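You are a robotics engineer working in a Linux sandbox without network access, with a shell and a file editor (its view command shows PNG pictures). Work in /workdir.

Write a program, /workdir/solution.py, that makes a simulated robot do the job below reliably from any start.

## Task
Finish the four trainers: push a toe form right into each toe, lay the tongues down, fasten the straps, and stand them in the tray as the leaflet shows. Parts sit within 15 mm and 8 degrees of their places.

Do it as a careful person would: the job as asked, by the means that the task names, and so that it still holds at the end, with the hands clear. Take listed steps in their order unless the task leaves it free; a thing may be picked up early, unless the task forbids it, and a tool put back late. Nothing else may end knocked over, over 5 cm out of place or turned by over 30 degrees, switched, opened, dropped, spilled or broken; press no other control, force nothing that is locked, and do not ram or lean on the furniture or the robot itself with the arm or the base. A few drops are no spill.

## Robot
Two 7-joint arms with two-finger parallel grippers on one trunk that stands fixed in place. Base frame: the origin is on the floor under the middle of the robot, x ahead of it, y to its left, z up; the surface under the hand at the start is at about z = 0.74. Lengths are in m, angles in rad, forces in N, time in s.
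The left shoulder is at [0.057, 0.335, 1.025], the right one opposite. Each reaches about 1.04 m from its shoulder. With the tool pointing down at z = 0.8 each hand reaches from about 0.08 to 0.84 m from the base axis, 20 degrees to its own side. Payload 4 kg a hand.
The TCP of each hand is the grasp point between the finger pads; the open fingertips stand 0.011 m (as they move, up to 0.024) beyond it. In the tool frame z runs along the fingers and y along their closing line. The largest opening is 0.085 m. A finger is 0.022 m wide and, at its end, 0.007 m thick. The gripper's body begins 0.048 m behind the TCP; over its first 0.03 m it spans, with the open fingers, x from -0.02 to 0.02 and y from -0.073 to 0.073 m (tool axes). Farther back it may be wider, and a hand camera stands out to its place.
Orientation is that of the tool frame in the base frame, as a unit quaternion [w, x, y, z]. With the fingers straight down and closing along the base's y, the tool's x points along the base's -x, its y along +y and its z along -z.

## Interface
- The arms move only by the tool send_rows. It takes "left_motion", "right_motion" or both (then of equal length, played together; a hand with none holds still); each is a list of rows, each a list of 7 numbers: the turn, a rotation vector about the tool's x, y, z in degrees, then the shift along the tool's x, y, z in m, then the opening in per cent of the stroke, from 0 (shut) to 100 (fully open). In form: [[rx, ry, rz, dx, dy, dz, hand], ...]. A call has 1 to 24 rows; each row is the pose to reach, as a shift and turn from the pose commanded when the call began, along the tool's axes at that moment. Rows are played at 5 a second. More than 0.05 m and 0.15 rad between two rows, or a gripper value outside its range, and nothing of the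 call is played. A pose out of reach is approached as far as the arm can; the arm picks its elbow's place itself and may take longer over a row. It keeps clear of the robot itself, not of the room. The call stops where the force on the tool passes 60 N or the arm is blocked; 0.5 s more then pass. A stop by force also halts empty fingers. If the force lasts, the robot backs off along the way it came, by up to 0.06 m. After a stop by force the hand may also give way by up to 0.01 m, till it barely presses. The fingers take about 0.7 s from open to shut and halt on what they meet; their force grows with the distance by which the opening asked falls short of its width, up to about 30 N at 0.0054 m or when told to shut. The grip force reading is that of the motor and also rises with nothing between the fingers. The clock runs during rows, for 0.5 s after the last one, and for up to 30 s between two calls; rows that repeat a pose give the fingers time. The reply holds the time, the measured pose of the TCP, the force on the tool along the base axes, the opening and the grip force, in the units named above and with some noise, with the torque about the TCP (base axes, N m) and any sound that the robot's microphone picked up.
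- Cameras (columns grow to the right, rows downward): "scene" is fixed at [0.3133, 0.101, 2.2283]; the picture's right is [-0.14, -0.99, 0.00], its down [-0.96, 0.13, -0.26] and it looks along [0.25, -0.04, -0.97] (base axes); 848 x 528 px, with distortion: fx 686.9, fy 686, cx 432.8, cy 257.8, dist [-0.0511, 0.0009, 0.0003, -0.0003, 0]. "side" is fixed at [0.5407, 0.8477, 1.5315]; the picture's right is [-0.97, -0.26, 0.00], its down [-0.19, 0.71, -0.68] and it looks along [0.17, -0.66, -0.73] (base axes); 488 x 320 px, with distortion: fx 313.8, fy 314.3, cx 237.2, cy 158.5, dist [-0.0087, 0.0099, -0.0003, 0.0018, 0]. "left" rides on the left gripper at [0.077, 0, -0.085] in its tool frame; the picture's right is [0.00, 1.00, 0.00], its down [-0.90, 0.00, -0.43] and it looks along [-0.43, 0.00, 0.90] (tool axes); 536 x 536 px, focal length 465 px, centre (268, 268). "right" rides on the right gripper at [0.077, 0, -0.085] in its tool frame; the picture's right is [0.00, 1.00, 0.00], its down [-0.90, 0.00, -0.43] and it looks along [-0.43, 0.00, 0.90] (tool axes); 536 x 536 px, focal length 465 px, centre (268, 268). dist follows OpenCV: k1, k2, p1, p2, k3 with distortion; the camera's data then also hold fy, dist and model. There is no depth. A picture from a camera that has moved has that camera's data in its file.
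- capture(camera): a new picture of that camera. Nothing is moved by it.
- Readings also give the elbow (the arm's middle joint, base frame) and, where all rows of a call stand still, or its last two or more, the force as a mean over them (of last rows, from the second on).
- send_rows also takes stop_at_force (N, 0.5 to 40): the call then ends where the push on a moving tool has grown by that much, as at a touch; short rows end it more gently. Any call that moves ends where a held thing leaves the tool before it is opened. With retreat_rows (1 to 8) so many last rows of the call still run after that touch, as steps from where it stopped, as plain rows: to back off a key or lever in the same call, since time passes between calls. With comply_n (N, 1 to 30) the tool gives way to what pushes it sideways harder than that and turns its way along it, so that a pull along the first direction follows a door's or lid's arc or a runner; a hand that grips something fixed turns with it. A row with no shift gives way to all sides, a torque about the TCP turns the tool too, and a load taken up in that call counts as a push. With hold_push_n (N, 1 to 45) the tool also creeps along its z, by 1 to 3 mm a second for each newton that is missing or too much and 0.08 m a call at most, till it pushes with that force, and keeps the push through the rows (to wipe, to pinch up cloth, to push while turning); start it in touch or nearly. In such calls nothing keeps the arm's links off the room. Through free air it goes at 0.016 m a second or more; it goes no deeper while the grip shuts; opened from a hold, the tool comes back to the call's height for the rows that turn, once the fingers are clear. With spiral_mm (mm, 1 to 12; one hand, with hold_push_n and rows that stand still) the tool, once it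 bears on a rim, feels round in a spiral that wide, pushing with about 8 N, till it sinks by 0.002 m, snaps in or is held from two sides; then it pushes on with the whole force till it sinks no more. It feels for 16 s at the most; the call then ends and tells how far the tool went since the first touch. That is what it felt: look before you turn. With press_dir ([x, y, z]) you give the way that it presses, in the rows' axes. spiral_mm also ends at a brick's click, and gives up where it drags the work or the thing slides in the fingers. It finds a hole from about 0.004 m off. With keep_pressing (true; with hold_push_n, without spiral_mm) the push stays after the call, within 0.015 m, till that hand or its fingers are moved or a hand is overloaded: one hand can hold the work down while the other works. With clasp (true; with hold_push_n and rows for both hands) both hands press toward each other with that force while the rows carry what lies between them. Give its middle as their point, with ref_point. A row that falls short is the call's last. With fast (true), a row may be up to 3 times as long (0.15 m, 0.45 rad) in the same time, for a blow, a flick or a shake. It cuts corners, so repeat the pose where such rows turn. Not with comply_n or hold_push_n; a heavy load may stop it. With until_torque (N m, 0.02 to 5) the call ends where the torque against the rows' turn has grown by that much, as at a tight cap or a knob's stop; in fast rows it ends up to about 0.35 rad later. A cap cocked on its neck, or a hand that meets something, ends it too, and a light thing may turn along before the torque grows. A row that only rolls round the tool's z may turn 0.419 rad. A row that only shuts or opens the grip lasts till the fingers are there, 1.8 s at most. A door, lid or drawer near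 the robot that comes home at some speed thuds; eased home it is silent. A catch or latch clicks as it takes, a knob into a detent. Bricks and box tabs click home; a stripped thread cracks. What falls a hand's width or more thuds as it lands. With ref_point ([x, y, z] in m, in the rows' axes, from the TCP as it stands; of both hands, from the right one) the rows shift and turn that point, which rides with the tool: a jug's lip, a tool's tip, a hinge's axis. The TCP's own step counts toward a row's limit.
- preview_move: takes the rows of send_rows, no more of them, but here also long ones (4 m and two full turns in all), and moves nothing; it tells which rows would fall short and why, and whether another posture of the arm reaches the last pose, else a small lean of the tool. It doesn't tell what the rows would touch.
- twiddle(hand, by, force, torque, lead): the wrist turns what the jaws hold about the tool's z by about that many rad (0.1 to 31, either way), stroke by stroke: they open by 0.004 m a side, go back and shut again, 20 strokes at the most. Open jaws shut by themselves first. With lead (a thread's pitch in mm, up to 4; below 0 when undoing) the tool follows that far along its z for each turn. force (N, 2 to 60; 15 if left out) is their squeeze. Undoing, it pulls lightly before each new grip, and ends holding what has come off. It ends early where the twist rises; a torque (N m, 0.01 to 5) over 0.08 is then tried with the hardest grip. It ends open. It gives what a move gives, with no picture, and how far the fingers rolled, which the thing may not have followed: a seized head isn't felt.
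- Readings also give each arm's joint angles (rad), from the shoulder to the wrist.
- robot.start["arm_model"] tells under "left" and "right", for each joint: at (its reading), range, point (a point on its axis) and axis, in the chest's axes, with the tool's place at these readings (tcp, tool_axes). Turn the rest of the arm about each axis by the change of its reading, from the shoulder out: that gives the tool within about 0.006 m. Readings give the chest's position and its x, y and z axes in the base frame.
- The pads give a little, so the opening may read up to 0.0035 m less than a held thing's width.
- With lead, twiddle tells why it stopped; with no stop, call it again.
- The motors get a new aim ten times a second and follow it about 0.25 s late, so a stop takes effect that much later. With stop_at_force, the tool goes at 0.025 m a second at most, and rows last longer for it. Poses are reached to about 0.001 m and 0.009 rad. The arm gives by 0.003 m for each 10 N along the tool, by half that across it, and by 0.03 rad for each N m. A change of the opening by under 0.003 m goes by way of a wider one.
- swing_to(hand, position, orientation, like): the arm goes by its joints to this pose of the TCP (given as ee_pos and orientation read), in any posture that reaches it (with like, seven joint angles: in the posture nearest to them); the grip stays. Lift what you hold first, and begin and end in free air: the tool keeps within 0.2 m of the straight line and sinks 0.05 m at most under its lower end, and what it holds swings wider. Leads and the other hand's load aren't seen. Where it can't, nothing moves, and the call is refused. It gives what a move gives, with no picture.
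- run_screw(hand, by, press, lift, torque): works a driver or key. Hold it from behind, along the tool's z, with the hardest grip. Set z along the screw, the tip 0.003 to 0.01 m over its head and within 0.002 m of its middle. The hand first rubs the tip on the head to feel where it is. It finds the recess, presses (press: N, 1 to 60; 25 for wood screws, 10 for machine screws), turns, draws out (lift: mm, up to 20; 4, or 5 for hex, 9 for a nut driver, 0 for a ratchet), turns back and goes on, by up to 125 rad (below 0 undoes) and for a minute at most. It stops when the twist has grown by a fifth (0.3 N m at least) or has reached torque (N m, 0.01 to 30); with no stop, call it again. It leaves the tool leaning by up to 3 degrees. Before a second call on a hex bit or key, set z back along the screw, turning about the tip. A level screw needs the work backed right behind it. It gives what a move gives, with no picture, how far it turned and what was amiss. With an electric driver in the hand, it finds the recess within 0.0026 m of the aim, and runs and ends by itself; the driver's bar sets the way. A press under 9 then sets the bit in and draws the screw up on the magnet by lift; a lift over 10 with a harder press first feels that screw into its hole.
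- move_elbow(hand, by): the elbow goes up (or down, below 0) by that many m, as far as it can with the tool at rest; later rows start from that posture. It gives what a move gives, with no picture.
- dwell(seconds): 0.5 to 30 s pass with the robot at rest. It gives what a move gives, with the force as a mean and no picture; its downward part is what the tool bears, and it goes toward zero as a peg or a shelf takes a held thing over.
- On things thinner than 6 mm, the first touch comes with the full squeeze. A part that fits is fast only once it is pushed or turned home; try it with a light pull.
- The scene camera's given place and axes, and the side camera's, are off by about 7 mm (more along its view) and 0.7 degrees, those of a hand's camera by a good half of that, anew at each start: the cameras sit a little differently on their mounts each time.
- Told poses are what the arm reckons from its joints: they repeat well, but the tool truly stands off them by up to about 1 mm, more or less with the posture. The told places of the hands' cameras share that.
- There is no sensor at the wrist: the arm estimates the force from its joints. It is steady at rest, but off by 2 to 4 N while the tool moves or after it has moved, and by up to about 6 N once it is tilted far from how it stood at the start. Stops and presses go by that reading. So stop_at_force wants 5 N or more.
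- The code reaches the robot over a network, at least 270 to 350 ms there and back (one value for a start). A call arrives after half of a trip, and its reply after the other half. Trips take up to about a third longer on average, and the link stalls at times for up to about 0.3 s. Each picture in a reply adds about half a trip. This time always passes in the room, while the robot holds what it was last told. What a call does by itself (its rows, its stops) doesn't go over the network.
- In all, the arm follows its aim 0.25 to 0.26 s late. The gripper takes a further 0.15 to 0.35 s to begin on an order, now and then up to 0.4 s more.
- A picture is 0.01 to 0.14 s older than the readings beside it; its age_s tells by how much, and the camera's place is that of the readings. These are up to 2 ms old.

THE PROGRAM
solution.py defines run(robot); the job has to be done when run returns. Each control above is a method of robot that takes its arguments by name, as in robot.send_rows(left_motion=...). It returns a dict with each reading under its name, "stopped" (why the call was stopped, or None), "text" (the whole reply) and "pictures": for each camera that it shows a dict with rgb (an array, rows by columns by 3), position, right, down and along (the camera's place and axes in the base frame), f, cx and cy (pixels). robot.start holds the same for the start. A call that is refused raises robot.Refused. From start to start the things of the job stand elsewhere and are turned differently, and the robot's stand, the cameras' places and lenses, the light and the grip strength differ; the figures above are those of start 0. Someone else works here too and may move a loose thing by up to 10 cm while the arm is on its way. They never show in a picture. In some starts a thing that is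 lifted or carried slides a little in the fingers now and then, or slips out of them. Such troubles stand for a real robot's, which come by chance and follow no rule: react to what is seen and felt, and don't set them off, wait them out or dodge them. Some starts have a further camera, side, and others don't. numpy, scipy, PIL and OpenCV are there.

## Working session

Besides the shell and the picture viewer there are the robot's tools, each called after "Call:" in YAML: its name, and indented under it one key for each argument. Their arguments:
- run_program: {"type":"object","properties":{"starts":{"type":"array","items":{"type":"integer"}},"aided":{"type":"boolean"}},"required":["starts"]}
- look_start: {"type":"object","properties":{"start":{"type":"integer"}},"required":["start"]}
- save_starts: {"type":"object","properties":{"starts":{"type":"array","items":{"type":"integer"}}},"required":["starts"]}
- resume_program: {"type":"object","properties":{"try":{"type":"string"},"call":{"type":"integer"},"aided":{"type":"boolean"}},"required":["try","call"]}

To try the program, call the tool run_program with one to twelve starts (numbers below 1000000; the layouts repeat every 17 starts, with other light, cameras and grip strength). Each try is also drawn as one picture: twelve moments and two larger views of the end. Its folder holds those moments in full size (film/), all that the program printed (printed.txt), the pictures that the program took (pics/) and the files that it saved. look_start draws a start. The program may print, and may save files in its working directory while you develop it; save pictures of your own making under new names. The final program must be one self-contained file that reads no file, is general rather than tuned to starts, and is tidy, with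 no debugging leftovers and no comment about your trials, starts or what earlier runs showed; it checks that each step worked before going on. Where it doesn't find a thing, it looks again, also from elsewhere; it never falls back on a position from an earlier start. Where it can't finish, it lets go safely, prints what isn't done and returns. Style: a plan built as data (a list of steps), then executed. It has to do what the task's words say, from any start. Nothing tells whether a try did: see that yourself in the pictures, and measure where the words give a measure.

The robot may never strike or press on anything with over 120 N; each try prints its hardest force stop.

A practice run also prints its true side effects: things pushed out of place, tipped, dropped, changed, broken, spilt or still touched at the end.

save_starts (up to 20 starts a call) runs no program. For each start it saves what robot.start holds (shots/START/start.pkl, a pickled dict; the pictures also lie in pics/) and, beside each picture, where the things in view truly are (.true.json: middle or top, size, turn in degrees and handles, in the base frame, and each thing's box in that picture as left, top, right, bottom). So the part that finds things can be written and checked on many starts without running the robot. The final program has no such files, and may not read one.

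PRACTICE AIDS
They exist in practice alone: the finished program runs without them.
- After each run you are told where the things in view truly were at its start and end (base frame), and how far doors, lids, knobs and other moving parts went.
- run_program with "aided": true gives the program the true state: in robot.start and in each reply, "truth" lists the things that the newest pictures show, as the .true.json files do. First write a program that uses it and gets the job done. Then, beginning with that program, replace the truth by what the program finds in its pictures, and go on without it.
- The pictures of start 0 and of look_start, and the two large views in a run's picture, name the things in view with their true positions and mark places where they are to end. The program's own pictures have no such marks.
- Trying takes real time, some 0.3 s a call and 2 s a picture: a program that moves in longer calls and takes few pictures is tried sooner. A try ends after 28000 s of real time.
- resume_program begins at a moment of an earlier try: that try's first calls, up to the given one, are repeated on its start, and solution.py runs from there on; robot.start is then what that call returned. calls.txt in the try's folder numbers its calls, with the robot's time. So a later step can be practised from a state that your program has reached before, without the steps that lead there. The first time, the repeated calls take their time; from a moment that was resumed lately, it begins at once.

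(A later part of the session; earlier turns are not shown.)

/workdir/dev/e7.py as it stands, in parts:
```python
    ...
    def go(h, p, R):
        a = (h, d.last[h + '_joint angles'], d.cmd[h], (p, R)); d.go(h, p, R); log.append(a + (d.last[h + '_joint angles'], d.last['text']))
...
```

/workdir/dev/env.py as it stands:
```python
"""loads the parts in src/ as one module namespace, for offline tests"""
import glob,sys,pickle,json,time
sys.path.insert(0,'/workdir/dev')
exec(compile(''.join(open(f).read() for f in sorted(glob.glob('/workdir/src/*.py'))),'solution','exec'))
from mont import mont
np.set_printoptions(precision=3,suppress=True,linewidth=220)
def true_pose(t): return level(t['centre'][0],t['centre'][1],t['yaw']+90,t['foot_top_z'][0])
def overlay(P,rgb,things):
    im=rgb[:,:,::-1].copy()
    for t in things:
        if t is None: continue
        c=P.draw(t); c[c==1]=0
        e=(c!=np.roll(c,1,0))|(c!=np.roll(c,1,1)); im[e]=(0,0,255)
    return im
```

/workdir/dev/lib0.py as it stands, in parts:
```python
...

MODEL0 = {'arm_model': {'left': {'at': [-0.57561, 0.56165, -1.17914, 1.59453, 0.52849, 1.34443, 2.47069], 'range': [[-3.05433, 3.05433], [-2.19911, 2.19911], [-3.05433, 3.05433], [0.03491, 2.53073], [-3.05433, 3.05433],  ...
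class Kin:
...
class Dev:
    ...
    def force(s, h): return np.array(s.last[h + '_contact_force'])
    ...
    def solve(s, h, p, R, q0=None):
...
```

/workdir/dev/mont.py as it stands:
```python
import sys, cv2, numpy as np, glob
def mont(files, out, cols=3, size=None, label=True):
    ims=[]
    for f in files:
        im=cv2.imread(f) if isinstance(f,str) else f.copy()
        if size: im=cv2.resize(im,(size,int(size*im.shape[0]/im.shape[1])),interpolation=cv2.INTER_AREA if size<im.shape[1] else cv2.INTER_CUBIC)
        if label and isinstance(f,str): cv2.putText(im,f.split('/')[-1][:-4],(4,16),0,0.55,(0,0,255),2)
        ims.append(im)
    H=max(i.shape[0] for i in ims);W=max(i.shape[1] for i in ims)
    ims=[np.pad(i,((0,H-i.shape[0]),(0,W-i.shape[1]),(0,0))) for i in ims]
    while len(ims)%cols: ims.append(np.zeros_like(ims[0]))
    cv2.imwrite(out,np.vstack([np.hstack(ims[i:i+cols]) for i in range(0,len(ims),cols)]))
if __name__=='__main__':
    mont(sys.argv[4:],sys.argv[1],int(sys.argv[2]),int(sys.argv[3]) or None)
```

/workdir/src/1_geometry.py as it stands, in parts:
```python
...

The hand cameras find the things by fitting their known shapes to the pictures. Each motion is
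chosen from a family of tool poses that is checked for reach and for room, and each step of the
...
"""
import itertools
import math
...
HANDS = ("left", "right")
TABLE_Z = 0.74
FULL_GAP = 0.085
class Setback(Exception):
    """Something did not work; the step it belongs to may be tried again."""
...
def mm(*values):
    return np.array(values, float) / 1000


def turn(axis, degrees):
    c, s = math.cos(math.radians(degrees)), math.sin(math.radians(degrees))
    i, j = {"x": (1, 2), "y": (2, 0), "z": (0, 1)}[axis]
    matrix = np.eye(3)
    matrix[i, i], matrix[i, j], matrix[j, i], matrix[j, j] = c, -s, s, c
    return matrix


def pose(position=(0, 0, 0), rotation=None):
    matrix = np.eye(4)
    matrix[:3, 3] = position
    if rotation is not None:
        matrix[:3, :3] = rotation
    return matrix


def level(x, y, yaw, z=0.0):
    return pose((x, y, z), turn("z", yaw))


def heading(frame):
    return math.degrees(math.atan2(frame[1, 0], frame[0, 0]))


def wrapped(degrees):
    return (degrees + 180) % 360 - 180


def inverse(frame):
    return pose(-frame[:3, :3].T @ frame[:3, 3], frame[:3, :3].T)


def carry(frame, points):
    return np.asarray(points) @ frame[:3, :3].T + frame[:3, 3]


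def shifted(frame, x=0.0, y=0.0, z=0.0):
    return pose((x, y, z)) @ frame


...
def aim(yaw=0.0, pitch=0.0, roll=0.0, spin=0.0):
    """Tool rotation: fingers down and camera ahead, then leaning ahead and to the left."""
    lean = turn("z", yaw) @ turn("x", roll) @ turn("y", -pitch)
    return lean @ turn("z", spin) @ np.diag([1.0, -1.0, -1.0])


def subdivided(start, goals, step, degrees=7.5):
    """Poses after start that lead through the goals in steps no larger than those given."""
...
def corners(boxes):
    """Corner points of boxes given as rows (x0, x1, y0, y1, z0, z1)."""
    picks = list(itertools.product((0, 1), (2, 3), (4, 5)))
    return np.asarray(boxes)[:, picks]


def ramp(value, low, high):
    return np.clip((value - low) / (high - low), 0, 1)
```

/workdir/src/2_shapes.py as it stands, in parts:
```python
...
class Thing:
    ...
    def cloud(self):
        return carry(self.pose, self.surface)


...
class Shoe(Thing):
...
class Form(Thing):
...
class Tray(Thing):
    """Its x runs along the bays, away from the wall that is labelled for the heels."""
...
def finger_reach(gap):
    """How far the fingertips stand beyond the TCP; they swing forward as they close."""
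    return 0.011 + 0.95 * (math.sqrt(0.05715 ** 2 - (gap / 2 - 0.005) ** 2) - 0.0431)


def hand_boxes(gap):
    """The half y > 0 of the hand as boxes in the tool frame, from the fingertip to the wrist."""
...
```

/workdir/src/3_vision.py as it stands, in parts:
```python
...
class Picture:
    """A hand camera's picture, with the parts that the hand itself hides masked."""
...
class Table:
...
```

```bash
cd /workdir; cat > src/4_arms.py <<'EOF'
# -------------------------------------------------------------------------------------- arms

class Arm:
    """Kinematics of one arm. Joint angles are in radians, a row for each of several postures."""

    def __init__(self, start, side):
        model = start["arm_model"][side]
        chest = pose(start["chest position"], np.array(start["chest axes"]).T)
        self.at, (self.low, self.high) = np.array(model["at"]), np.array(model["range"]).T
        self.points = carry(chest, model["point"])
        self.axes = np.array(model["axis"]) @ chest[:3, :3].T
        self.axes /= np.linalg.norm(self.axes, axis=1, keepdims=True)
        self.tool = chest @ pose(model["tcp"], np.array(model["tool_axes"]).T)
        self.screws = np.zeros((7, 4, 4))
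        self.screws[:, :3, :3] = np.cross(np.eye(3), self.axes[:, None])
        self.screws[:, :3, 3] = np.cross(self.points, self.axes)
        (self.upright,), (joints,), (axes,) = self.forward(np.zeros((1, 7)))
        self.senses = np.sign(axes[range(7), [2, 1, 2, 1, 2, 1, 2]])
        self.shoulder = np.r_[joints[0, :2], joints[1, 2]]
        self.upper, self.fore, self.wrist = np.diff([*joints[[1, 3, 5], 2], self.upright[2, 3]])
        self.reach = self.upper + self.fore - 0.007

    def forward(self, angles):
        change = (angles - self.at)[..., None, None]
        links = (np.eye(4) + np.sin(change) * self.screws
                 + (1 - np.cos(change)) * (self.screws @ self.screws))
        frames = np.stack(list(itertools.accumulate(links.swapaxes(0, 1), np.matmul)), 1)
        joints = (frames[..., :3, :3] @ self.points[..., None])[..., 0] + frames[..., :3, 3]
        axes = (frames[..., :3, :3] @ self.axes[..., None])[..., 0]
        return frames[:, -1] @ self.tool, joints, axes

    def toward(self, angles, goal, rounds):
        """Least change of the joints that brings the tool to a pose, and what is still amiss."""
        for _ in range(rounds):
            tool, joints, axes = self.forward(angles)
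            error = np.hstack([goal[:3, 3] - tool[:, :3, 3],
                               0.15 * np.cross(tool[:, :3, :3], goal[None, :3, :3], axis=1).sum(2)])
            slopes = np.dstack([np.cross(axes, tool[:, None, :3, 3] - joints), 0.3 * axes])
            gram = slopes.swapaxes(1, 2) @ slopes + 5e-5 * np.eye(6)
            change = (slopes @ np.linalg.solve(gram, error[..., None]))[..., 0]
            change /= np.maximum(1, np.abs(change).max(1, keepdims=True) / 0.2)
            angles = np.clip(angles + change, self.low, self.high)
        return angles, np.linalg.norm(error, axis=1)

    def wrist_offset(self, tool):
        return tool[:3, 3] - self.wrist * tool[:3, 2] - self.shoulder

    def reaches(self, tool):
        return 0.30 < np.linalg.norm(self.wrist_offset(tool)) <= self.reach

    def drawn_in(self, tool, spare=0.002):
        """The pose, moved level toward the shoulder if it is out of reach."""
        offset = self.wrist_offset(tool)
        most = math.sqrt(max((self.reach - spare) ** 2 - offset[2] ** 2, 0))
        return shifted(tool, *offset[:2] * min(0, most / np.linalg.norm(offset[:2]) - 1))

    def bearing(self, place):
        return math.degrees(math.atan2(place[1] - self.shoulder[1], place[0] - self.shoulder[0]))

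    def postures(self, tool):
        """Postures for a pose, with the elbow swung to several places and the wrist either way."""
        offset = self.wrist_offset(tool)
        distance = np.linalg.norm(offset)
        ahead = offset / distance
        aside = np.cross((0, 0, 1), ahead) / np.linalg.norm(ahead[:2])
        along = (self.upper ** 2 - self.fore ** 2 + distance ** 2) / (2 * distance)
        out = math.sqrt(max(self.upper ** 2 - along ** 2, 1e-4))

        def point_at(frame, direction, sign=None):
            x, y, z = frame.T @ direction
            sign = sign or math.copysign(1, x)
            twist, bend = math.atan2(sign * y, sign * x), sign * math.atan2(math.hypot(x, y), z)
            return [twist, bend], frame @ Rotation.from_euler("ZY", (twist, bend)).as_matrix()

        seeds = []
        for swing, sign in itertools.product(np.radians([0, 12, -12, 25, -25, 45, -45]), (1, -1)):
            elbow = along * ahead + out * (math.cos(swing) * np.cross(ahead, aside)
                                           + math.sin(swing) * aside)
            shoulder_angles, frame = point_at(np.eye(3), elbow)
            elbow_angles, frame = point_at(frame, offset - elbow, 1)
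            wrist_angles, frame = point_at(frame, tool[:3, 2], sign)
            spin = math.radians(heading(frame.T @ tool[:3, :3] @ self.upright[:3, :3].T))
            seeds.append(self.senses * (shoulder_angles + elbow_angles + wrist_angles + [spin]))
        angles, error = self.toward(np.clip(seeds, self.low, self.high), tool, 8)
        return angles[error < 0.0005]

    def follow(self, angles, path):
        """Joint angles (posture, step, joint) along a path, for the postures that can keep to it."""
        trail, worst = [angles], np.zeros(len(angles))
        for goal in path:
            angles, error = self.toward(angles, goal, 3)
            trail.append(angles)
            worst = np.maximum(worst, error)
        return np.stack(trail, 1)[worst < 0.001]


class Hand:
    """One arm with its gripper and camera, as the robot's controls drive them."""

    def __init__(self, robot, side):
        self.robot, self.side, self.arm = robot, side, Arm(robot.start, side)
        self.mount = CAMERA_MOUNT
        self.rest = pose(self.arm.shoulder + (0.38, 0, 0.07), aim(pitch=10))
        self.load = None  # the held thing, posed in the tool frame
        self.read(robot.start)
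        self.asked_pose, self.asked_gap = self.pose, self.gap

    def read(self, reply):
        w, x, y, z = reply[f"{self.side}_orientation"]
        self.pose = pose(reply[f"{self.side}_ee_pos"], Rotation.from_quat((x, y, z, w)).as_matrix())
        self.gap = float(np.clip(reply[f"{self.side}_finger_gap"], 0, FULL_GAP))
        self.angles = np.array(reply[f"{self.side}_joint angles"])

    def move(self, goals, step=0.03, touch=None):
        """Go through the poses. False if the tool was stopped, as by a touch of that force."""
        path = subdivided(self.asked_pose, goals, step, min(7.5, 600 * step))
        options = {"stop_at_force": touch} if touch else {}
        for first in range(0, len(path), 24):
            part = path[first:first + 24]
            rows = [np.r_[Rotation.from_matrix(change[:3, :3]).as_rotvec(degrees=True),
                          change[:3, 3], 100 * self.asked_gap / FULL_GAP].tolist()
                    for change in inverse(self.asked_pose) @ np.array(part)]
            reply = self.robot.send_rows(**{f"{self.side}_motion": rows}, **options)
            self.read(reply)
            if reply["stopped"] or "out of reach" in reply["text"]:
                self.asked_pose = self.pose
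                if reply["stopped"] or math.dist(self.pose[:3, 3], part[-1][:3, 3]) > 0.003:
                    return False
            else:
                self.asked_pose = part[-1]
        return True

    def must_move(self, goals, step=0.03, touch=None):
        if not self.move(goals, step, touch):
            raise Setback(f"the {self.side} hand was stopped on its way")

    def set_gap(self, gap):
        gap = min(gap, FULL_GAP)
        if abs(gap - self.asked_gap) > 0.001:
            self.asked_gap = gap
            self.move([self.asked_pose] * 3)

    def swing(self, goal, posture):
        x, y, z, w = Rotation.from_matrix(goal[:3, :3]).as_quat().tolist()
        try:
            reply = self.robot.swing_to(hand=self.side, position=goal[:3, 3].tolist(),
                                        orientation=[w, x, y, z], like=posture.tolist())
        except self.robot.Refused:
            return False
        self.read(reply)
        self.asked_pose = self.pose if reply["stopped"] else goal
        return not reply["stopped"]

    def capture(self):
        return self.robot.capture(camera=self.side)["pictures"][self.side]

    def picture(self):
        return Picture(self.capture(), self.mount, self.gap)

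    def held(self):
        """The held thing where it is now, in a list that is empty if there is none."""
        return [replace(self.load, pose=self.pose @ self.load.pose)] if self.load else []


EOF
cat > src/5_planner.py <<'EOF'
# ---------------------------------------------------------------------------------- planning

SAFE_Z = TABLE_Z + 0.215
WALL_GAP = 0.012  # beyond the table's sides everything counts as wall
LEAST_ROOM = 0.002
AMPLE_ROOM = 0.012


@dataclass
class Leg:
    goals: list
    gap: float
    work: Thing = None  # what the fingers, but not the rest of the hand, may touch
    load: Thing = None  # what is carried clear of everything, posed in the tool frame


@dataclass
class Motion:
    cost: float
    hand: Hand
    legs: list
    purpose: object = None
    entry: np.ndarray = None
    posture: np.ndarray = None


@lru_cache(maxsize=None)
def hand_shape(gap):
    boxes = hand_boxes(gap)
    outline = corners(boxes).reshape(-1, 3)
    return np.float32(boxes), np.vstack([outline, outline * (1, -1, 1)])


def distance_to_boxes(tools, boxes, cloud):
    local = np.float32((cloud - tools[:, None, :3, 3]) @ tools[:, :3, :3]).reshape(-1, 3)
    local[:, 1] = np.abs(local[:, 1])
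    low, high = boxes[:, ::2], boxes[:, 1::2]
    near = local[np.all((local > low.min(0) - AMPLE_ROOM) & (local < high.max(0) + AMPLE_ROOM), 1)]
    outside = np.maximum(0, np.maximum(low - near[:, None], near[:, None] - high))
    return math.sqrt((outside ** 2).sum(2).min(initial=AMPLE_ROOM ** 2))


def raised(hand, tool, gap, load=None):
    """The pose, lifted till the hand and its load are above everything on the table."""
    points = np.vstack([hand_shape(gap)[1]] + ([load.cloud()] if load else []))
    rise = SAFE_Z - carry(tool, points)[:, 2].min()
    return hand.arm.drawn_in(shifted(tool, z=rise), 0.012) if rise > 0 else tool


class Planner:
    """Chooses among motions, given the things that they have to keep clear of."""

    def __init__(self, table, things):
        self.right, self.left = table.right - WALL_GAP, table.left + WALL_GAP
        self.cloud = np.vstack([np.zeros((1, 3))] + [thing.cloud() for thing in things])
        self.tree = cKDTree(self.cloud)

    def wall_room(self, points):
        return min(points[..., 1].min() - self.right, self.left - points[..., 1].max())

    def room_for(self, points):
        nearest = self.tree.query(points.reshape(-1, 3), distance_upper_bound=0.02)[0].min()
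        return min(nearest - 0.003, self.wall_room(points), AMPLE_ROOM)

    def room(self, tools, leg):
        tools = np.array(tools)
        boxes, outline = hand_shape(leg.gap)

        def swept(points):
            return points @ tools[:, :3, :3].swapaxes(1, 2) + tools[:, None, :3, 3]

        points = swept(outline)
        low, high = points.min((0, 1)) - AMPLE_ROOM, points.max((0, 1)) + AMPLE_ROOM
        if points[..., 2].min() < TABLE_Z + 0.001 or self.wall_room(points) < LEAST_ROOM:
            return 0
        if leg.work and distance_to_boxes(tools, boxes[3:], leg.work.cloud()) == 0:
            return 0
        near = self.cloud[np.all((self.cloud > low) & (self.cloud < high), 1)]
        room = min(self.wall_room(points), distance_to_boxes(tools, boxes, near))
        if leg.load and room >= LEAST_ROOM:
            room = min(room, self.room_for(swept(leg.load.cloud()[::2])))
        return room

    def strain(self, arm, trails):
        """How unwelcome each trail of joint angles is; infinite where the arm would not fit."""
        joints = arm.forward(trails.reshape(-1, 7))[1].reshape(*trails.shape, 3)
        ys = joints[:, :, [3, 5], 1]
        wall = np.minimum(ys - self.right, self.left - ys).min((1, 2)) - 0.058
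        slack = np.minimum(trails - arm.low, arm.high - trails).min(1)
        fastest = np.abs(np.diff(trails, axis=1)).max((1, 2), initial=0)
        cost = (4 * (np.maximum(0, 0.45 - slack) ** 2).sum(1) + 3 * ramp(wall, 0.04, 0) ** 2
                + 10 * np.maximum(0, fastest - 0.25)
                + (trails ** 2).mean(1) @ (0.03, 0, 0.1, 0, 0.15, 0, 0.03))
        fits = (wall > 0) & (slack.min(1) > 0.06) & (joints[:, :, 3, 2].min(1) > SAFE_Z + 0.05)
        return np.where(fits, cost, np.inf)

    def posture_for(self, hand, entry, path):
        """The best posture in which to begin a path, with its cost."""
        trails = hand.arm.follow(hand.arm.postures(entry), path)
        if not len(trails):
            return math.inf, None
        costs = self.strain(hand.arm, trails)
        choice = (costs + 0.02 * ((trails[:, 0] - hand.angles) ** 2).sum(1)).argmin()
        return costs[choice], trails[choice, 0]

    def swing_is_clear(self, hand, posture):
        trail = np.linspace(hand.angles, posture, 16)[1:]
        return (self.room(hand.arm.forward(trail)[0], Leg([], hand.gap, load=hand.load)) > 0
                and np.isfinite(self.strain(hand.arm, trail[None, 2:])[0]))

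    def rough_cost(self, motion):
        """The cost as far as the given poses alone tell it."""
        arm = motion.hand.arm
        if not all(arm.reaches(goal) for leg in motion.legs for goal in leg.goals):
            return math.inf
        return motion.cost + self.crowding((leg.goals, leg) for leg in motion.legs)

    def crowding(self, stretches):
        least = AMPLE_ROOM
        for tools, leg in stretches:
            least = min(least, self.room(tools, leg))
            if least < LEAST_ROOM:
                return math.inf
        return 3 * ramp(least, AMPLE_ROOM, LEAST_ROOM) ** 2

    def complete(self, motion):
        """The motion with its way in from above, a last leg back up, its posture and full cost."""
        hand, first, last = motion.hand, motion.legs[0], motion.legs[-1]
        entry = raised(hand, first.goals[0], first.gap, first.load)
        legs = motion.legs + [replace(last, goals=[raised(hand, last.goals[-1], last.gap,
                                                          last.load)])]
        starts = [entry] + [leg.goals[-1] for leg in legs]
        cost = motion.cost + self.crowding((subdivided(start, leg.goals, 0.012, 5), leg)
                                           for start, leg in zip(starts, legs))
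        if math.isinf(cost):
            return replace(motion, cost=cost)
        path = subdivided(entry, [goal for leg in legs for goal in leg.goals], 0.03)
        strain, posture = self.posture_for(hand, entry, path)
        return replace(motion, cost=cost + strain, legs=legs, entry=entry, posture=posture)

    def ranked(self, motions):
        """The feasible motions, roughly the cheapest first; each is worked out only when due."""
        queue = [(motion.cost, number, 0, motion) for number, motion in enumerate(motions)]
        heapq.heapify(queue)
        while queue:
            cost, number, stage, motion = heapq.heappop(queue)
            if stage == 2:
                yield motion
                continue
            if stage == 0:
                cost = self.rough_cost(motion)
            else:
                motion = self.complete(motion)
                cost = motion.cost - 0.3
            if math.isfinite(cost):
                heapq.heappush(queue, (cost, number, stage + 1, motion))

    def best(self, motions):
        return next(self.ranked(motions), None)


EOF
cat > src/6_motions.py <<'EOF'
# --------------------------------------------------------------------- families of motions

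@dataclass
class Grip:
    cost: float
    tool: np.ndarray  # in the thing's frame
    opening: float
    width: float


def fingertips(place, rotation, gap=0.0):
    """The tool pose that has its fingertips at a place given in millimetres."""
    return pose(mm(*place) - finger_reach(gap) * rotation[:, 2], rotation)


def low_grip(cost, x, rotation, opening, width):
    """A grip across a form at x, with the lower fingertip just above what the form lies on."""
    tool = fingertips((x, 0, 0), rotation, width)
    lowest = min(carry(tool, corners(hand_boxes(gap)[0:1])[0] * (1, side, 1))[:, 2].min()
                 for gap in (opening, width) for side in (1, -1))
    return Grip(cost, shifted(tool, z=0.0025 - lowest), opening, width)


# Only a form that is held by its rear end, from behind, can be led under a shoe's vamp.
TAIL_GRIPS = [low_grip(cost, -39, aim(pitch=pitch), 0.064, 0.037)
              for cost, pitch in ((0, 45), (0.7, 39))]
CARRY_GRIPS = [low_grip((roll / 11) ** 2 + (pitch / 45) ** 2 + abs(x + 8) / 30, x,
                        aim(0, pitch, roll, spin), 0.073, 0.054)
               for x in (-8, -24, 10) for pitch in range(-60, 61, 10) for spin in (0, 180)
               for roll in (0, 7, -7, 12, -12, 16, -16, 20, -20, 24, -24)]
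SHOE_GRIPS = [Grip(((pitch - 5) / 20) ** 2, fingertips((-32, 0, 53), aim(0, pitch, 0, spin), 0.085),
                   0.085, 0.073)
              for pitch in range(-35, 36, 5) for spin in (0, 180)]
COLLAR_GRIPS = [Grip(2 + (pitch / 25) ** 2,
                     fingertips((-52, 25 * side, 64), aim(10 * side, pitch, 0, spin), 0.008),
                     0.028, 0.008)
                for side in (1, -1) for pitch in range(-30, 41, 10) for spin in (0, 180)]


def motion(cost, hand, legs, purpose=None):
    """A candidate motion; it costs more the farther the camera is turned round to the robot."""
    tool = legs[0].goals[-1]
    twist = wrapped(heading(tool) - hand.arm.bearing(tool[:3, 3]))
    return Motion(cost + (twist / 150) ** 2, hand, legs, purpose)


def over(hand, tool, height):
    return hand.arm.drawn_in(shifted(tool, z=height))


def looks(hand, spot, height, table):
    """Camera poses that show a spot from that height over the table, steeply if possible."""
    for slant, yaw in itertools.product((8, 16, 24, 32, 40), (0, hand.arm.bearing(spot))):
        rotation = aim(yaw, 25.5 + slant)
        back = turn("z", yaw)[:, 0] * (TABLE_Z + height - spot[2]) * math.tan(math.radians(slant))
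        x, y = spot[:2] - back[:2]
        camera = (x, np.clip(y, table.right + 0.1, table.left - 0.1), TABLE_Z + height)
        tool = pose(camera - rotation @ CAMERA_MOUNT[:3, 3], rotation)
        yield Motion(slant / 10 + abs(yaw) / 60, hand, [Leg([tool], hand.gap, load=hand.load)])


def picks(hand, form, grips):
    for grip in grips:
        tool = form.pose @ grip.tool
        if hand.arm.reaches(tool):
            load = replace(form, pose=inverse(grip.tool))
            yield motion(grip.cost, hand, [Leg([over(hand, tool, 0.05)], grip.opening, form),
                                           Leg([tool], grip.opening, form),
                                           Leg([over(hand, tool, 0.05)], grip.width),
                                           Leg([over(hand, tool, 0.08)], grip.width, load=load)],
                         grip)


def set_downs(hand, load, grip, spots):
    for cost, spot in spots:
        tool = spot @ inverse(load.pose)
        yield motion(cost, hand, [Leg([over(hand, tool, 0.035)], grip.width, load=load),
                                  Leg([tool], grip.width),
                                  Leg([tool, over(hand, tool, 0.05)], grip.opening)], spot)


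def nudges(hand, form):
    """Pushes with shut fingers on a form's rim, each with the poses the form passes through."""
    rim = [(-57, 0, 0), (57, 0, 180)] + [(x, side * y, -side * 90) for side in (1, -1)
                                         for x, y in ((-44, 21), (-20, 28), (0, 30), (36, 26))]
    bearing = hand.arm.bearing(form.pose[:3, 3])
    for (x, y, way), count in itertools.product(rim, (3, 5, 7, 9)):
        push = turn("z", way)[:, 0]
        swing = (x * push[1] - y * push[0]) / 40 ** 2
        advance = 10 / (1 + (40 * swing) ** 2)
        stride = level(*mm(*push[:2]) * advance, math.degrees(swing * advance))
        trail = list(itertools.accumulate([form.pose] + [stride] * count, np.matmul))
        for pitch, yaw in itertools.product((15, 25, 35, 45, 55), (0, 25, -25)):
            rotation = aim(bearing + yaw, pitch)
            height = 4 + 11 * math.sin(math.radians(pitch))

            def at(frame, standoff):
                along = np.abs(rotation.T @ frame[:3, :3] @ push) @ (11, 8, 0)
                tip = carry(frame, mm(x, y, height) - mm(*push) * (along + standoff))
                return fingertips(1000 * tip, rotation)

            begin, end = at(trail[0], 9), at(trail[-1], 8)
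            yield motion(count / 10 + (pitch / 50) ** 2 + abs(yaw) / 80, hand,
                         [Leg([over(hand, begin, 0.05)], 0, form), Leg([begin], 0, form),
                          Leg([at(frame, 0) for frame in trail], 0),
                          Leg([end, over(hand, end, 0.05)], 0)], trail)


def insertions(hand, shoe, load):
    """Lead a form nose first down into the opening and under the vamp, then let go of it."""
    def nose_at(x, z, dip):
        nose = pose(mm(x, 0, z), turn("y", dip))
        return shoe.pose @ nose @ pose(mm(-57.5, 0, 0)) @ inverse(load.pose)

    for cost, dip in ((0, 50), (1, 43)):
        down = [nose_at(-5, 95, dip), nose_at(-5, 60, dip), nose_at(8, 42, dip),
                nose_at(22, 28, dip - 5), nose_at(32, 27, 35)]
        away = down[-1] @ pose((0, 0, -0.05))
        yield motion(cost, hand, [Leg([nose_at(-12, 150, dip - 8), nose_at(-5, 110, dip)], 0.037,
                                      shoe, load),
                                  Leg(down, 0.037, shoe), Leg([away], 0.047, shoe)])


def strokes(hand, shoe, after, cost, lead, stroke, leave):
    """Shut fingers come in, work on a shoe and leave; points are (x, y, z, rotation)."""
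    def leg(points, work):
        return Leg([shoe.pose @ fingertips(point[:3], point[3]) for point in points], 0, work)

    return motion(cost, hand, [leg(lead, shoe), leg(stroke, after), leg(leave, after)])


def form_pushes(hand, shoe):
    for pitch in (0, 6, -6, 12):
        lean = aim(pitch=pitch)
        yield strokes(hand, shoe, shoe, abs(pitch) / 6, [(-76, 0, 120, lean)],
                      [(-76, 0, 52, lean), (-60, 0, 48, lean), (-14, 0, 48, lean)],
                      [(-30, 0, 52, lean), (-40, 0, 125, lean)])


def tongue_strokes(hand, shoe):
    for pitch, roll in itertools.product((10, 0, 20, 30), (0, 12, -12)):
        lean = aim(0, pitch, roll)
        path = [(62, 128), (35, 128), (15, 124), (0, 118), (-10, 112), (-14, 106), (-14, 100)]
        yield strokes(hand, shoe, replace(shoe, tongue_down=True),
                      abs(pitch - 10) / 10 + abs(roll) / 8, [(62, 0, 165, lean)],
                      [(x, 0, z, lean) for x, z in path], [(-8, 0, 150, lean)])


def strap_strokes(hand, shoe):
    for pitch, roll in itertools.product((5, -5, 15, 25), (0, 12, 24, 34, -12)):
        def at(y, z, share):
            return 5, shoe.side * y, z, aim(0, pitch, shoe.side * roll * share)

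        outside = 100 - max(roll, 0) / 4
        path = [(outside, 157, 1), (75, 148, 0.8), (55, 135, 0.5), (40, 122, 0.2), (28, 112, 0),
                (20, 105, 0), (18, 100, 0), (18, 87, 0)]
        yield strokes(hand, shoe, replace(shoe, strapped=True),
                      abs(pitch - 5) / 10 + abs(roll) / 20, [at(outside, 195, 1)],
                      [at(*point) for point in path], [at(18, 140, 0)])


def shoe_moves(hand, shoe, goal, grips, heights):
    """Grip a shoe, take it at one of the heights to a goal, turning either way, and let go."""
    shortest = wrapped(heading(goal) - heading(shoe.pose))
    swings = [shortest] + ([shortest - math.copysign(360, shortest)] if abs(shortest) > 100 else [])
    for grip, height, swing in itertools.product(grips, heights, swings):
        begin, end = shoe.pose @ grip.tool, goal @ grip.tool
        if not (hand.arm.reaches(begin) and hand.arm.reaches(end)):
            continue
        shares = np.linspace(0, 1, 2 + int(abs(swing) / 20))
        way = [hand.arm.drawn_in(level(*(shoe.pose + share * (goal - shoe.pose))[:2, 3],
                                       heading(shoe.pose) + share * swing, TABLE_Z + height)
                                 @ grip.tool) for share in shares]
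        clear = min(height, 0.035)
        load = replace(shoe, pose=inverse(grip.tool))
        yield motion(grip.cost + 10 * height + abs(swing) / 360, hand,
                     [Leg([over(hand, begin, 0.06)], grip.opening, shoe),
                      Leg([begin], grip.opening, shoe),
                      Leg([shifted(begin, z=clear), way[0]], grip.width),
                      Leg(way[1:], grip.width, load=load),
                      Leg([shifted(end, z=clear), end], grip.width),
                      Leg([end, over(hand, end, 0.06)], grip.opening, replace(shoe, pose=goal))],
                     (grip, goal))


EOF
sed -i 's/^import itertools$/import heapq\nimport itertools/' src/1_geometry.py
cat >> dev/env.py <<'EOF'
class FakeRobot:
    class Refused(Exception): pass
    def __init__(s,start): s.start=start
def layout(s):
    T={}
    for f in sorted(glob.glob(f'/workdir/shots/{s}/pics/*.true.json')):
        j=json.load(open(f)); j=j['things'] if isinstance(j,dict) and 'things' in j else j
        for t in j:
            if 'yaw' in t: T[(t['name'],round(t['centre'][0],2),round(t['centre'][1],2))]=t
    T=list(T.values())
    shoes=[Shoe(true_pose(t),t['name'].split()[0],1 if 'right' in t['name'] else -1) for t in T if t['name'].endswith('trainer')]
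    forms=[Form(true_pose(t)) for t in T if t['name']=='toe form']
    tray=[Tray(true_pose(t)) for t in T if 'tray' in t['name']][0]
    R=FakeRobot(pickle.load(open(f'/workdir/shots/{s}/start.pkl','rb')))
    return R,shoes,forms,tray,Table(0.486 if tray.pose[0,3]<0.675 else 0.536,-0.482,0.782)
EOF
cat > /tmp/t.py <<'PY'
import sys; sys.path.insert(0,'dev')
from env import *
c=lambda m: '  - ' if m is None else f'{m.cost:4.1f}'
for s in range(17):
    R,shoes,forms,tray,table=layout(s); H={h:Hand(R,h) for h in HANDS}; t0=time.time(); o=[]
    for sh in shoes:
        h=H['left' if sh.pose[1,3]>0 else 'right']; P=Planner(table,[t for t in shoes+[tray] if t is not sh])
        o.append(''.join(w[0] for w in str(sh).split()[:2])+':'+''.join(c(P.best(g)) for g in (insertions(h,sh,Form(inverse(TAIL_GRIPS[0].tool))),form_pushes(h,sh),tongue_strokes(h,sh),strap_strokes(h,replace(sh,tongue_down=True)))))
    t1=time.time()
    for f in forms:
        h=H['left' if f.pose[1,3]>0 else 'right']; P=Planner(table,[t for t in shoes+forms+[tray] if t is not f])
        o.append('f:'+c(P.best(picks(h,f,TAIL_GRIPS)))+c(P.best(picks(h,f,CARRY_GRIPS))))
    print(f'{s:2d}',' '.join(o),f'{t1-t0:.1f} {time.time()-t1:.1f}')
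print(TAIL_GRIPS[0].tool[:3,3],H['left'].arm.reach,H['left'].arm.wrist)
PY
python3 /tmp/t.py
```

```text
 0 bl: 0.0 0.0 0.0 0.0 br: 0.0 0.0 0.0 0.1 gl: 0.0 0.0 0.0 1.8 gr: 0.0 0.0 0.0 0.0 f:  -  0.5 f:  -  0.3 f:  -  2.0 f:  -  5.2 0.3 0.1
 1 bl: 0.0 0.0 0.0 0.0 br: 0.0 0.0 0.1 0.0 gl: 0.0 0.0 0.0 1.7 gr: 0.0 0.0 0.0 0.0 f: 2.3 1.7 f:  -  5.4 f:  -  6.5 f: 0.0 1.4 0.3 0.2
 2 bl: 0.0 0.0 0.0 0.0 br: 0.1 0.1 0.1 0.1 gl: 0.9 0.2 0.2 2.3 gr: 0.0 0.0 0.0 0.0 f:  -  0.2 f:  -  1.7 f:  -  1.9 f: 0.0 0.8 0.2 0.1
 3 bl: 0.0 0.0 0.0 0.0 br: 0.0 0.0 0.0 0.0 gl: 0.0 0.0 0.0 1.3 gr: 0.0 0.0 0.0 0.0 f:  -  2.0 f:  -  3.4 f:  -  1.8 f:  -  0.8 0.2 0.1
 4 bl: 0.0 0.0 0.0 0.0 br: 0.1 0.1 0.1 0.0 gl: 0.0 0.0 0.0 0.6 gr: 0.0 0.0 0.0 0.0 f: 0.0 1.3 f:  -  4.1 f:  -  4.4 f:  -  2.1 0.2 0.1
 5 bl: 0.0 0.0 0.0 0.0 br: 0.0 0.0 0.0 0.0 gl: 0.0 0.0 0.0 1.7 gr: 0.0 0.0 0.0 0.0 f: 0.0 0.8 f:  -  4.4 f:  -  5.4 f:  -  3.9 0.2 0.1
 6 bl: 0.0 0.0 0.0 0.0 br: 0.0 0.0 0.0 0.0 gl: 0.0 0.0 0.0 0.6 gr: 0.0 0.0 0.0 0.0 f:  -  5.3 f:  -  4.6 f:  -  0.5 f:  -   -  0.2 0.1
 7 bl: 0.0 0.0 0.0 0.0 br: 0.0 0.0 0.0 0.0 gl: 0.0 0.0 0.0 1.2 gr: 0.0 0.0 0.0 0.0 f: 0.1 1.3 f:  -   -  f: 1.8 0.8 f:  -  2.0 0.2 0.1
 8 bl: 0.0 0.0 0.0 0.0 br: 0.0 0.0 0.0 0.0 gl: 0.1 0.0 0.0 1.3 gr: 0.0 0.0 0.0 0.0 f:  -  0.4 f:  -   -  f:  -  6.6 f: 0.7 0.8 0.2 0.1
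 9 bl: 0.0 0.0 0.0 0.0 br: 0.1 0.1 0.1 0.1 gl: 0.0 0.0 0.0 1.2 gr: 0.0 0.0 0.0 0.0 f:  -  0.6 f:  -  1.9 f:  -  2.6 f:  -  2.9 0.2 0.1
10 bl: 0.0 0.0 0.0 0.0 br: 0.4 0.3 0.2 0.2 gl: 0.0 0.0 0.0 1.9 gr: 0.0 0.0 0.0 0.0 f:  -  0.8 f:  -  5.6 f:  -  5.9 f:  -  1.1 0.2 0.1
11 bl: 0.0 0.0 0.0 0.0 br: 0.0 0.0 0.0 0.1 gl: 0.0 0.0 0.0 1.7 gr: 0.0 0.0 0.0 0.0 f:  -  3.7 f:  -  1.4 f:  -  1.8 f:  -  3.8 0.2 0.1
12 bl: 0.0 0.0 0.0 0.0 br: 0.0 0.0 0.0 0.0 gl:  -   -  1.6  -  gr: 0.0 0.0 0.0 0.0 f:  -  0.5 f:  -  1.7 f:  -  3.8 f:  -  1.9 0.2 0.1
13 bl: 0.0 0.0 0.0 0.0 br: 0.0 0.0 0.0 0.0 gl: 0.0 0.0 0.0 0.6 gr: 0.0 0.0 0.0 0.0 f:  -  0.5 f:  -   -  f:  -  0.9 f:  -  2.5 0.2 0.1
14 bl: 0.0 0.0 0.0 0.0 br: 0.0 0.0 0.0 0.0 gl:  -  0.9 0.8 2.5 gr: 0.0 0.0 0.0 0.0 f:  -  3.8 f:  -  4.2 f:  -  1.8 f:  -  2.4 0.2 0.1
15 bl: 0.0 0.0 0.0 0.0 br: 0.0 0.0 0.0 0.0 gl: 0.0 0.0 0.0  -  gr: 0.0 0.0 0.0 0.0 f:  -  0.9 f:  -  0.5 f: 0.2 0.9 f: 0.2 0.9 0.2 0.1
16 bl: 0.0 0.0 0.0 0.0 br: 0.0 0.0 0.0 0.0 gl: 0.1 0.0 0.0 2.4 gr: 0.0 0.0 0.0 0.0 f:  -  2.5 f:  -  3.7 f:  -  4.9 f:  -   -  0.2 0.1
[-0.055  0.     0.026] 0.7281012795883278 0.3094999398968483
```

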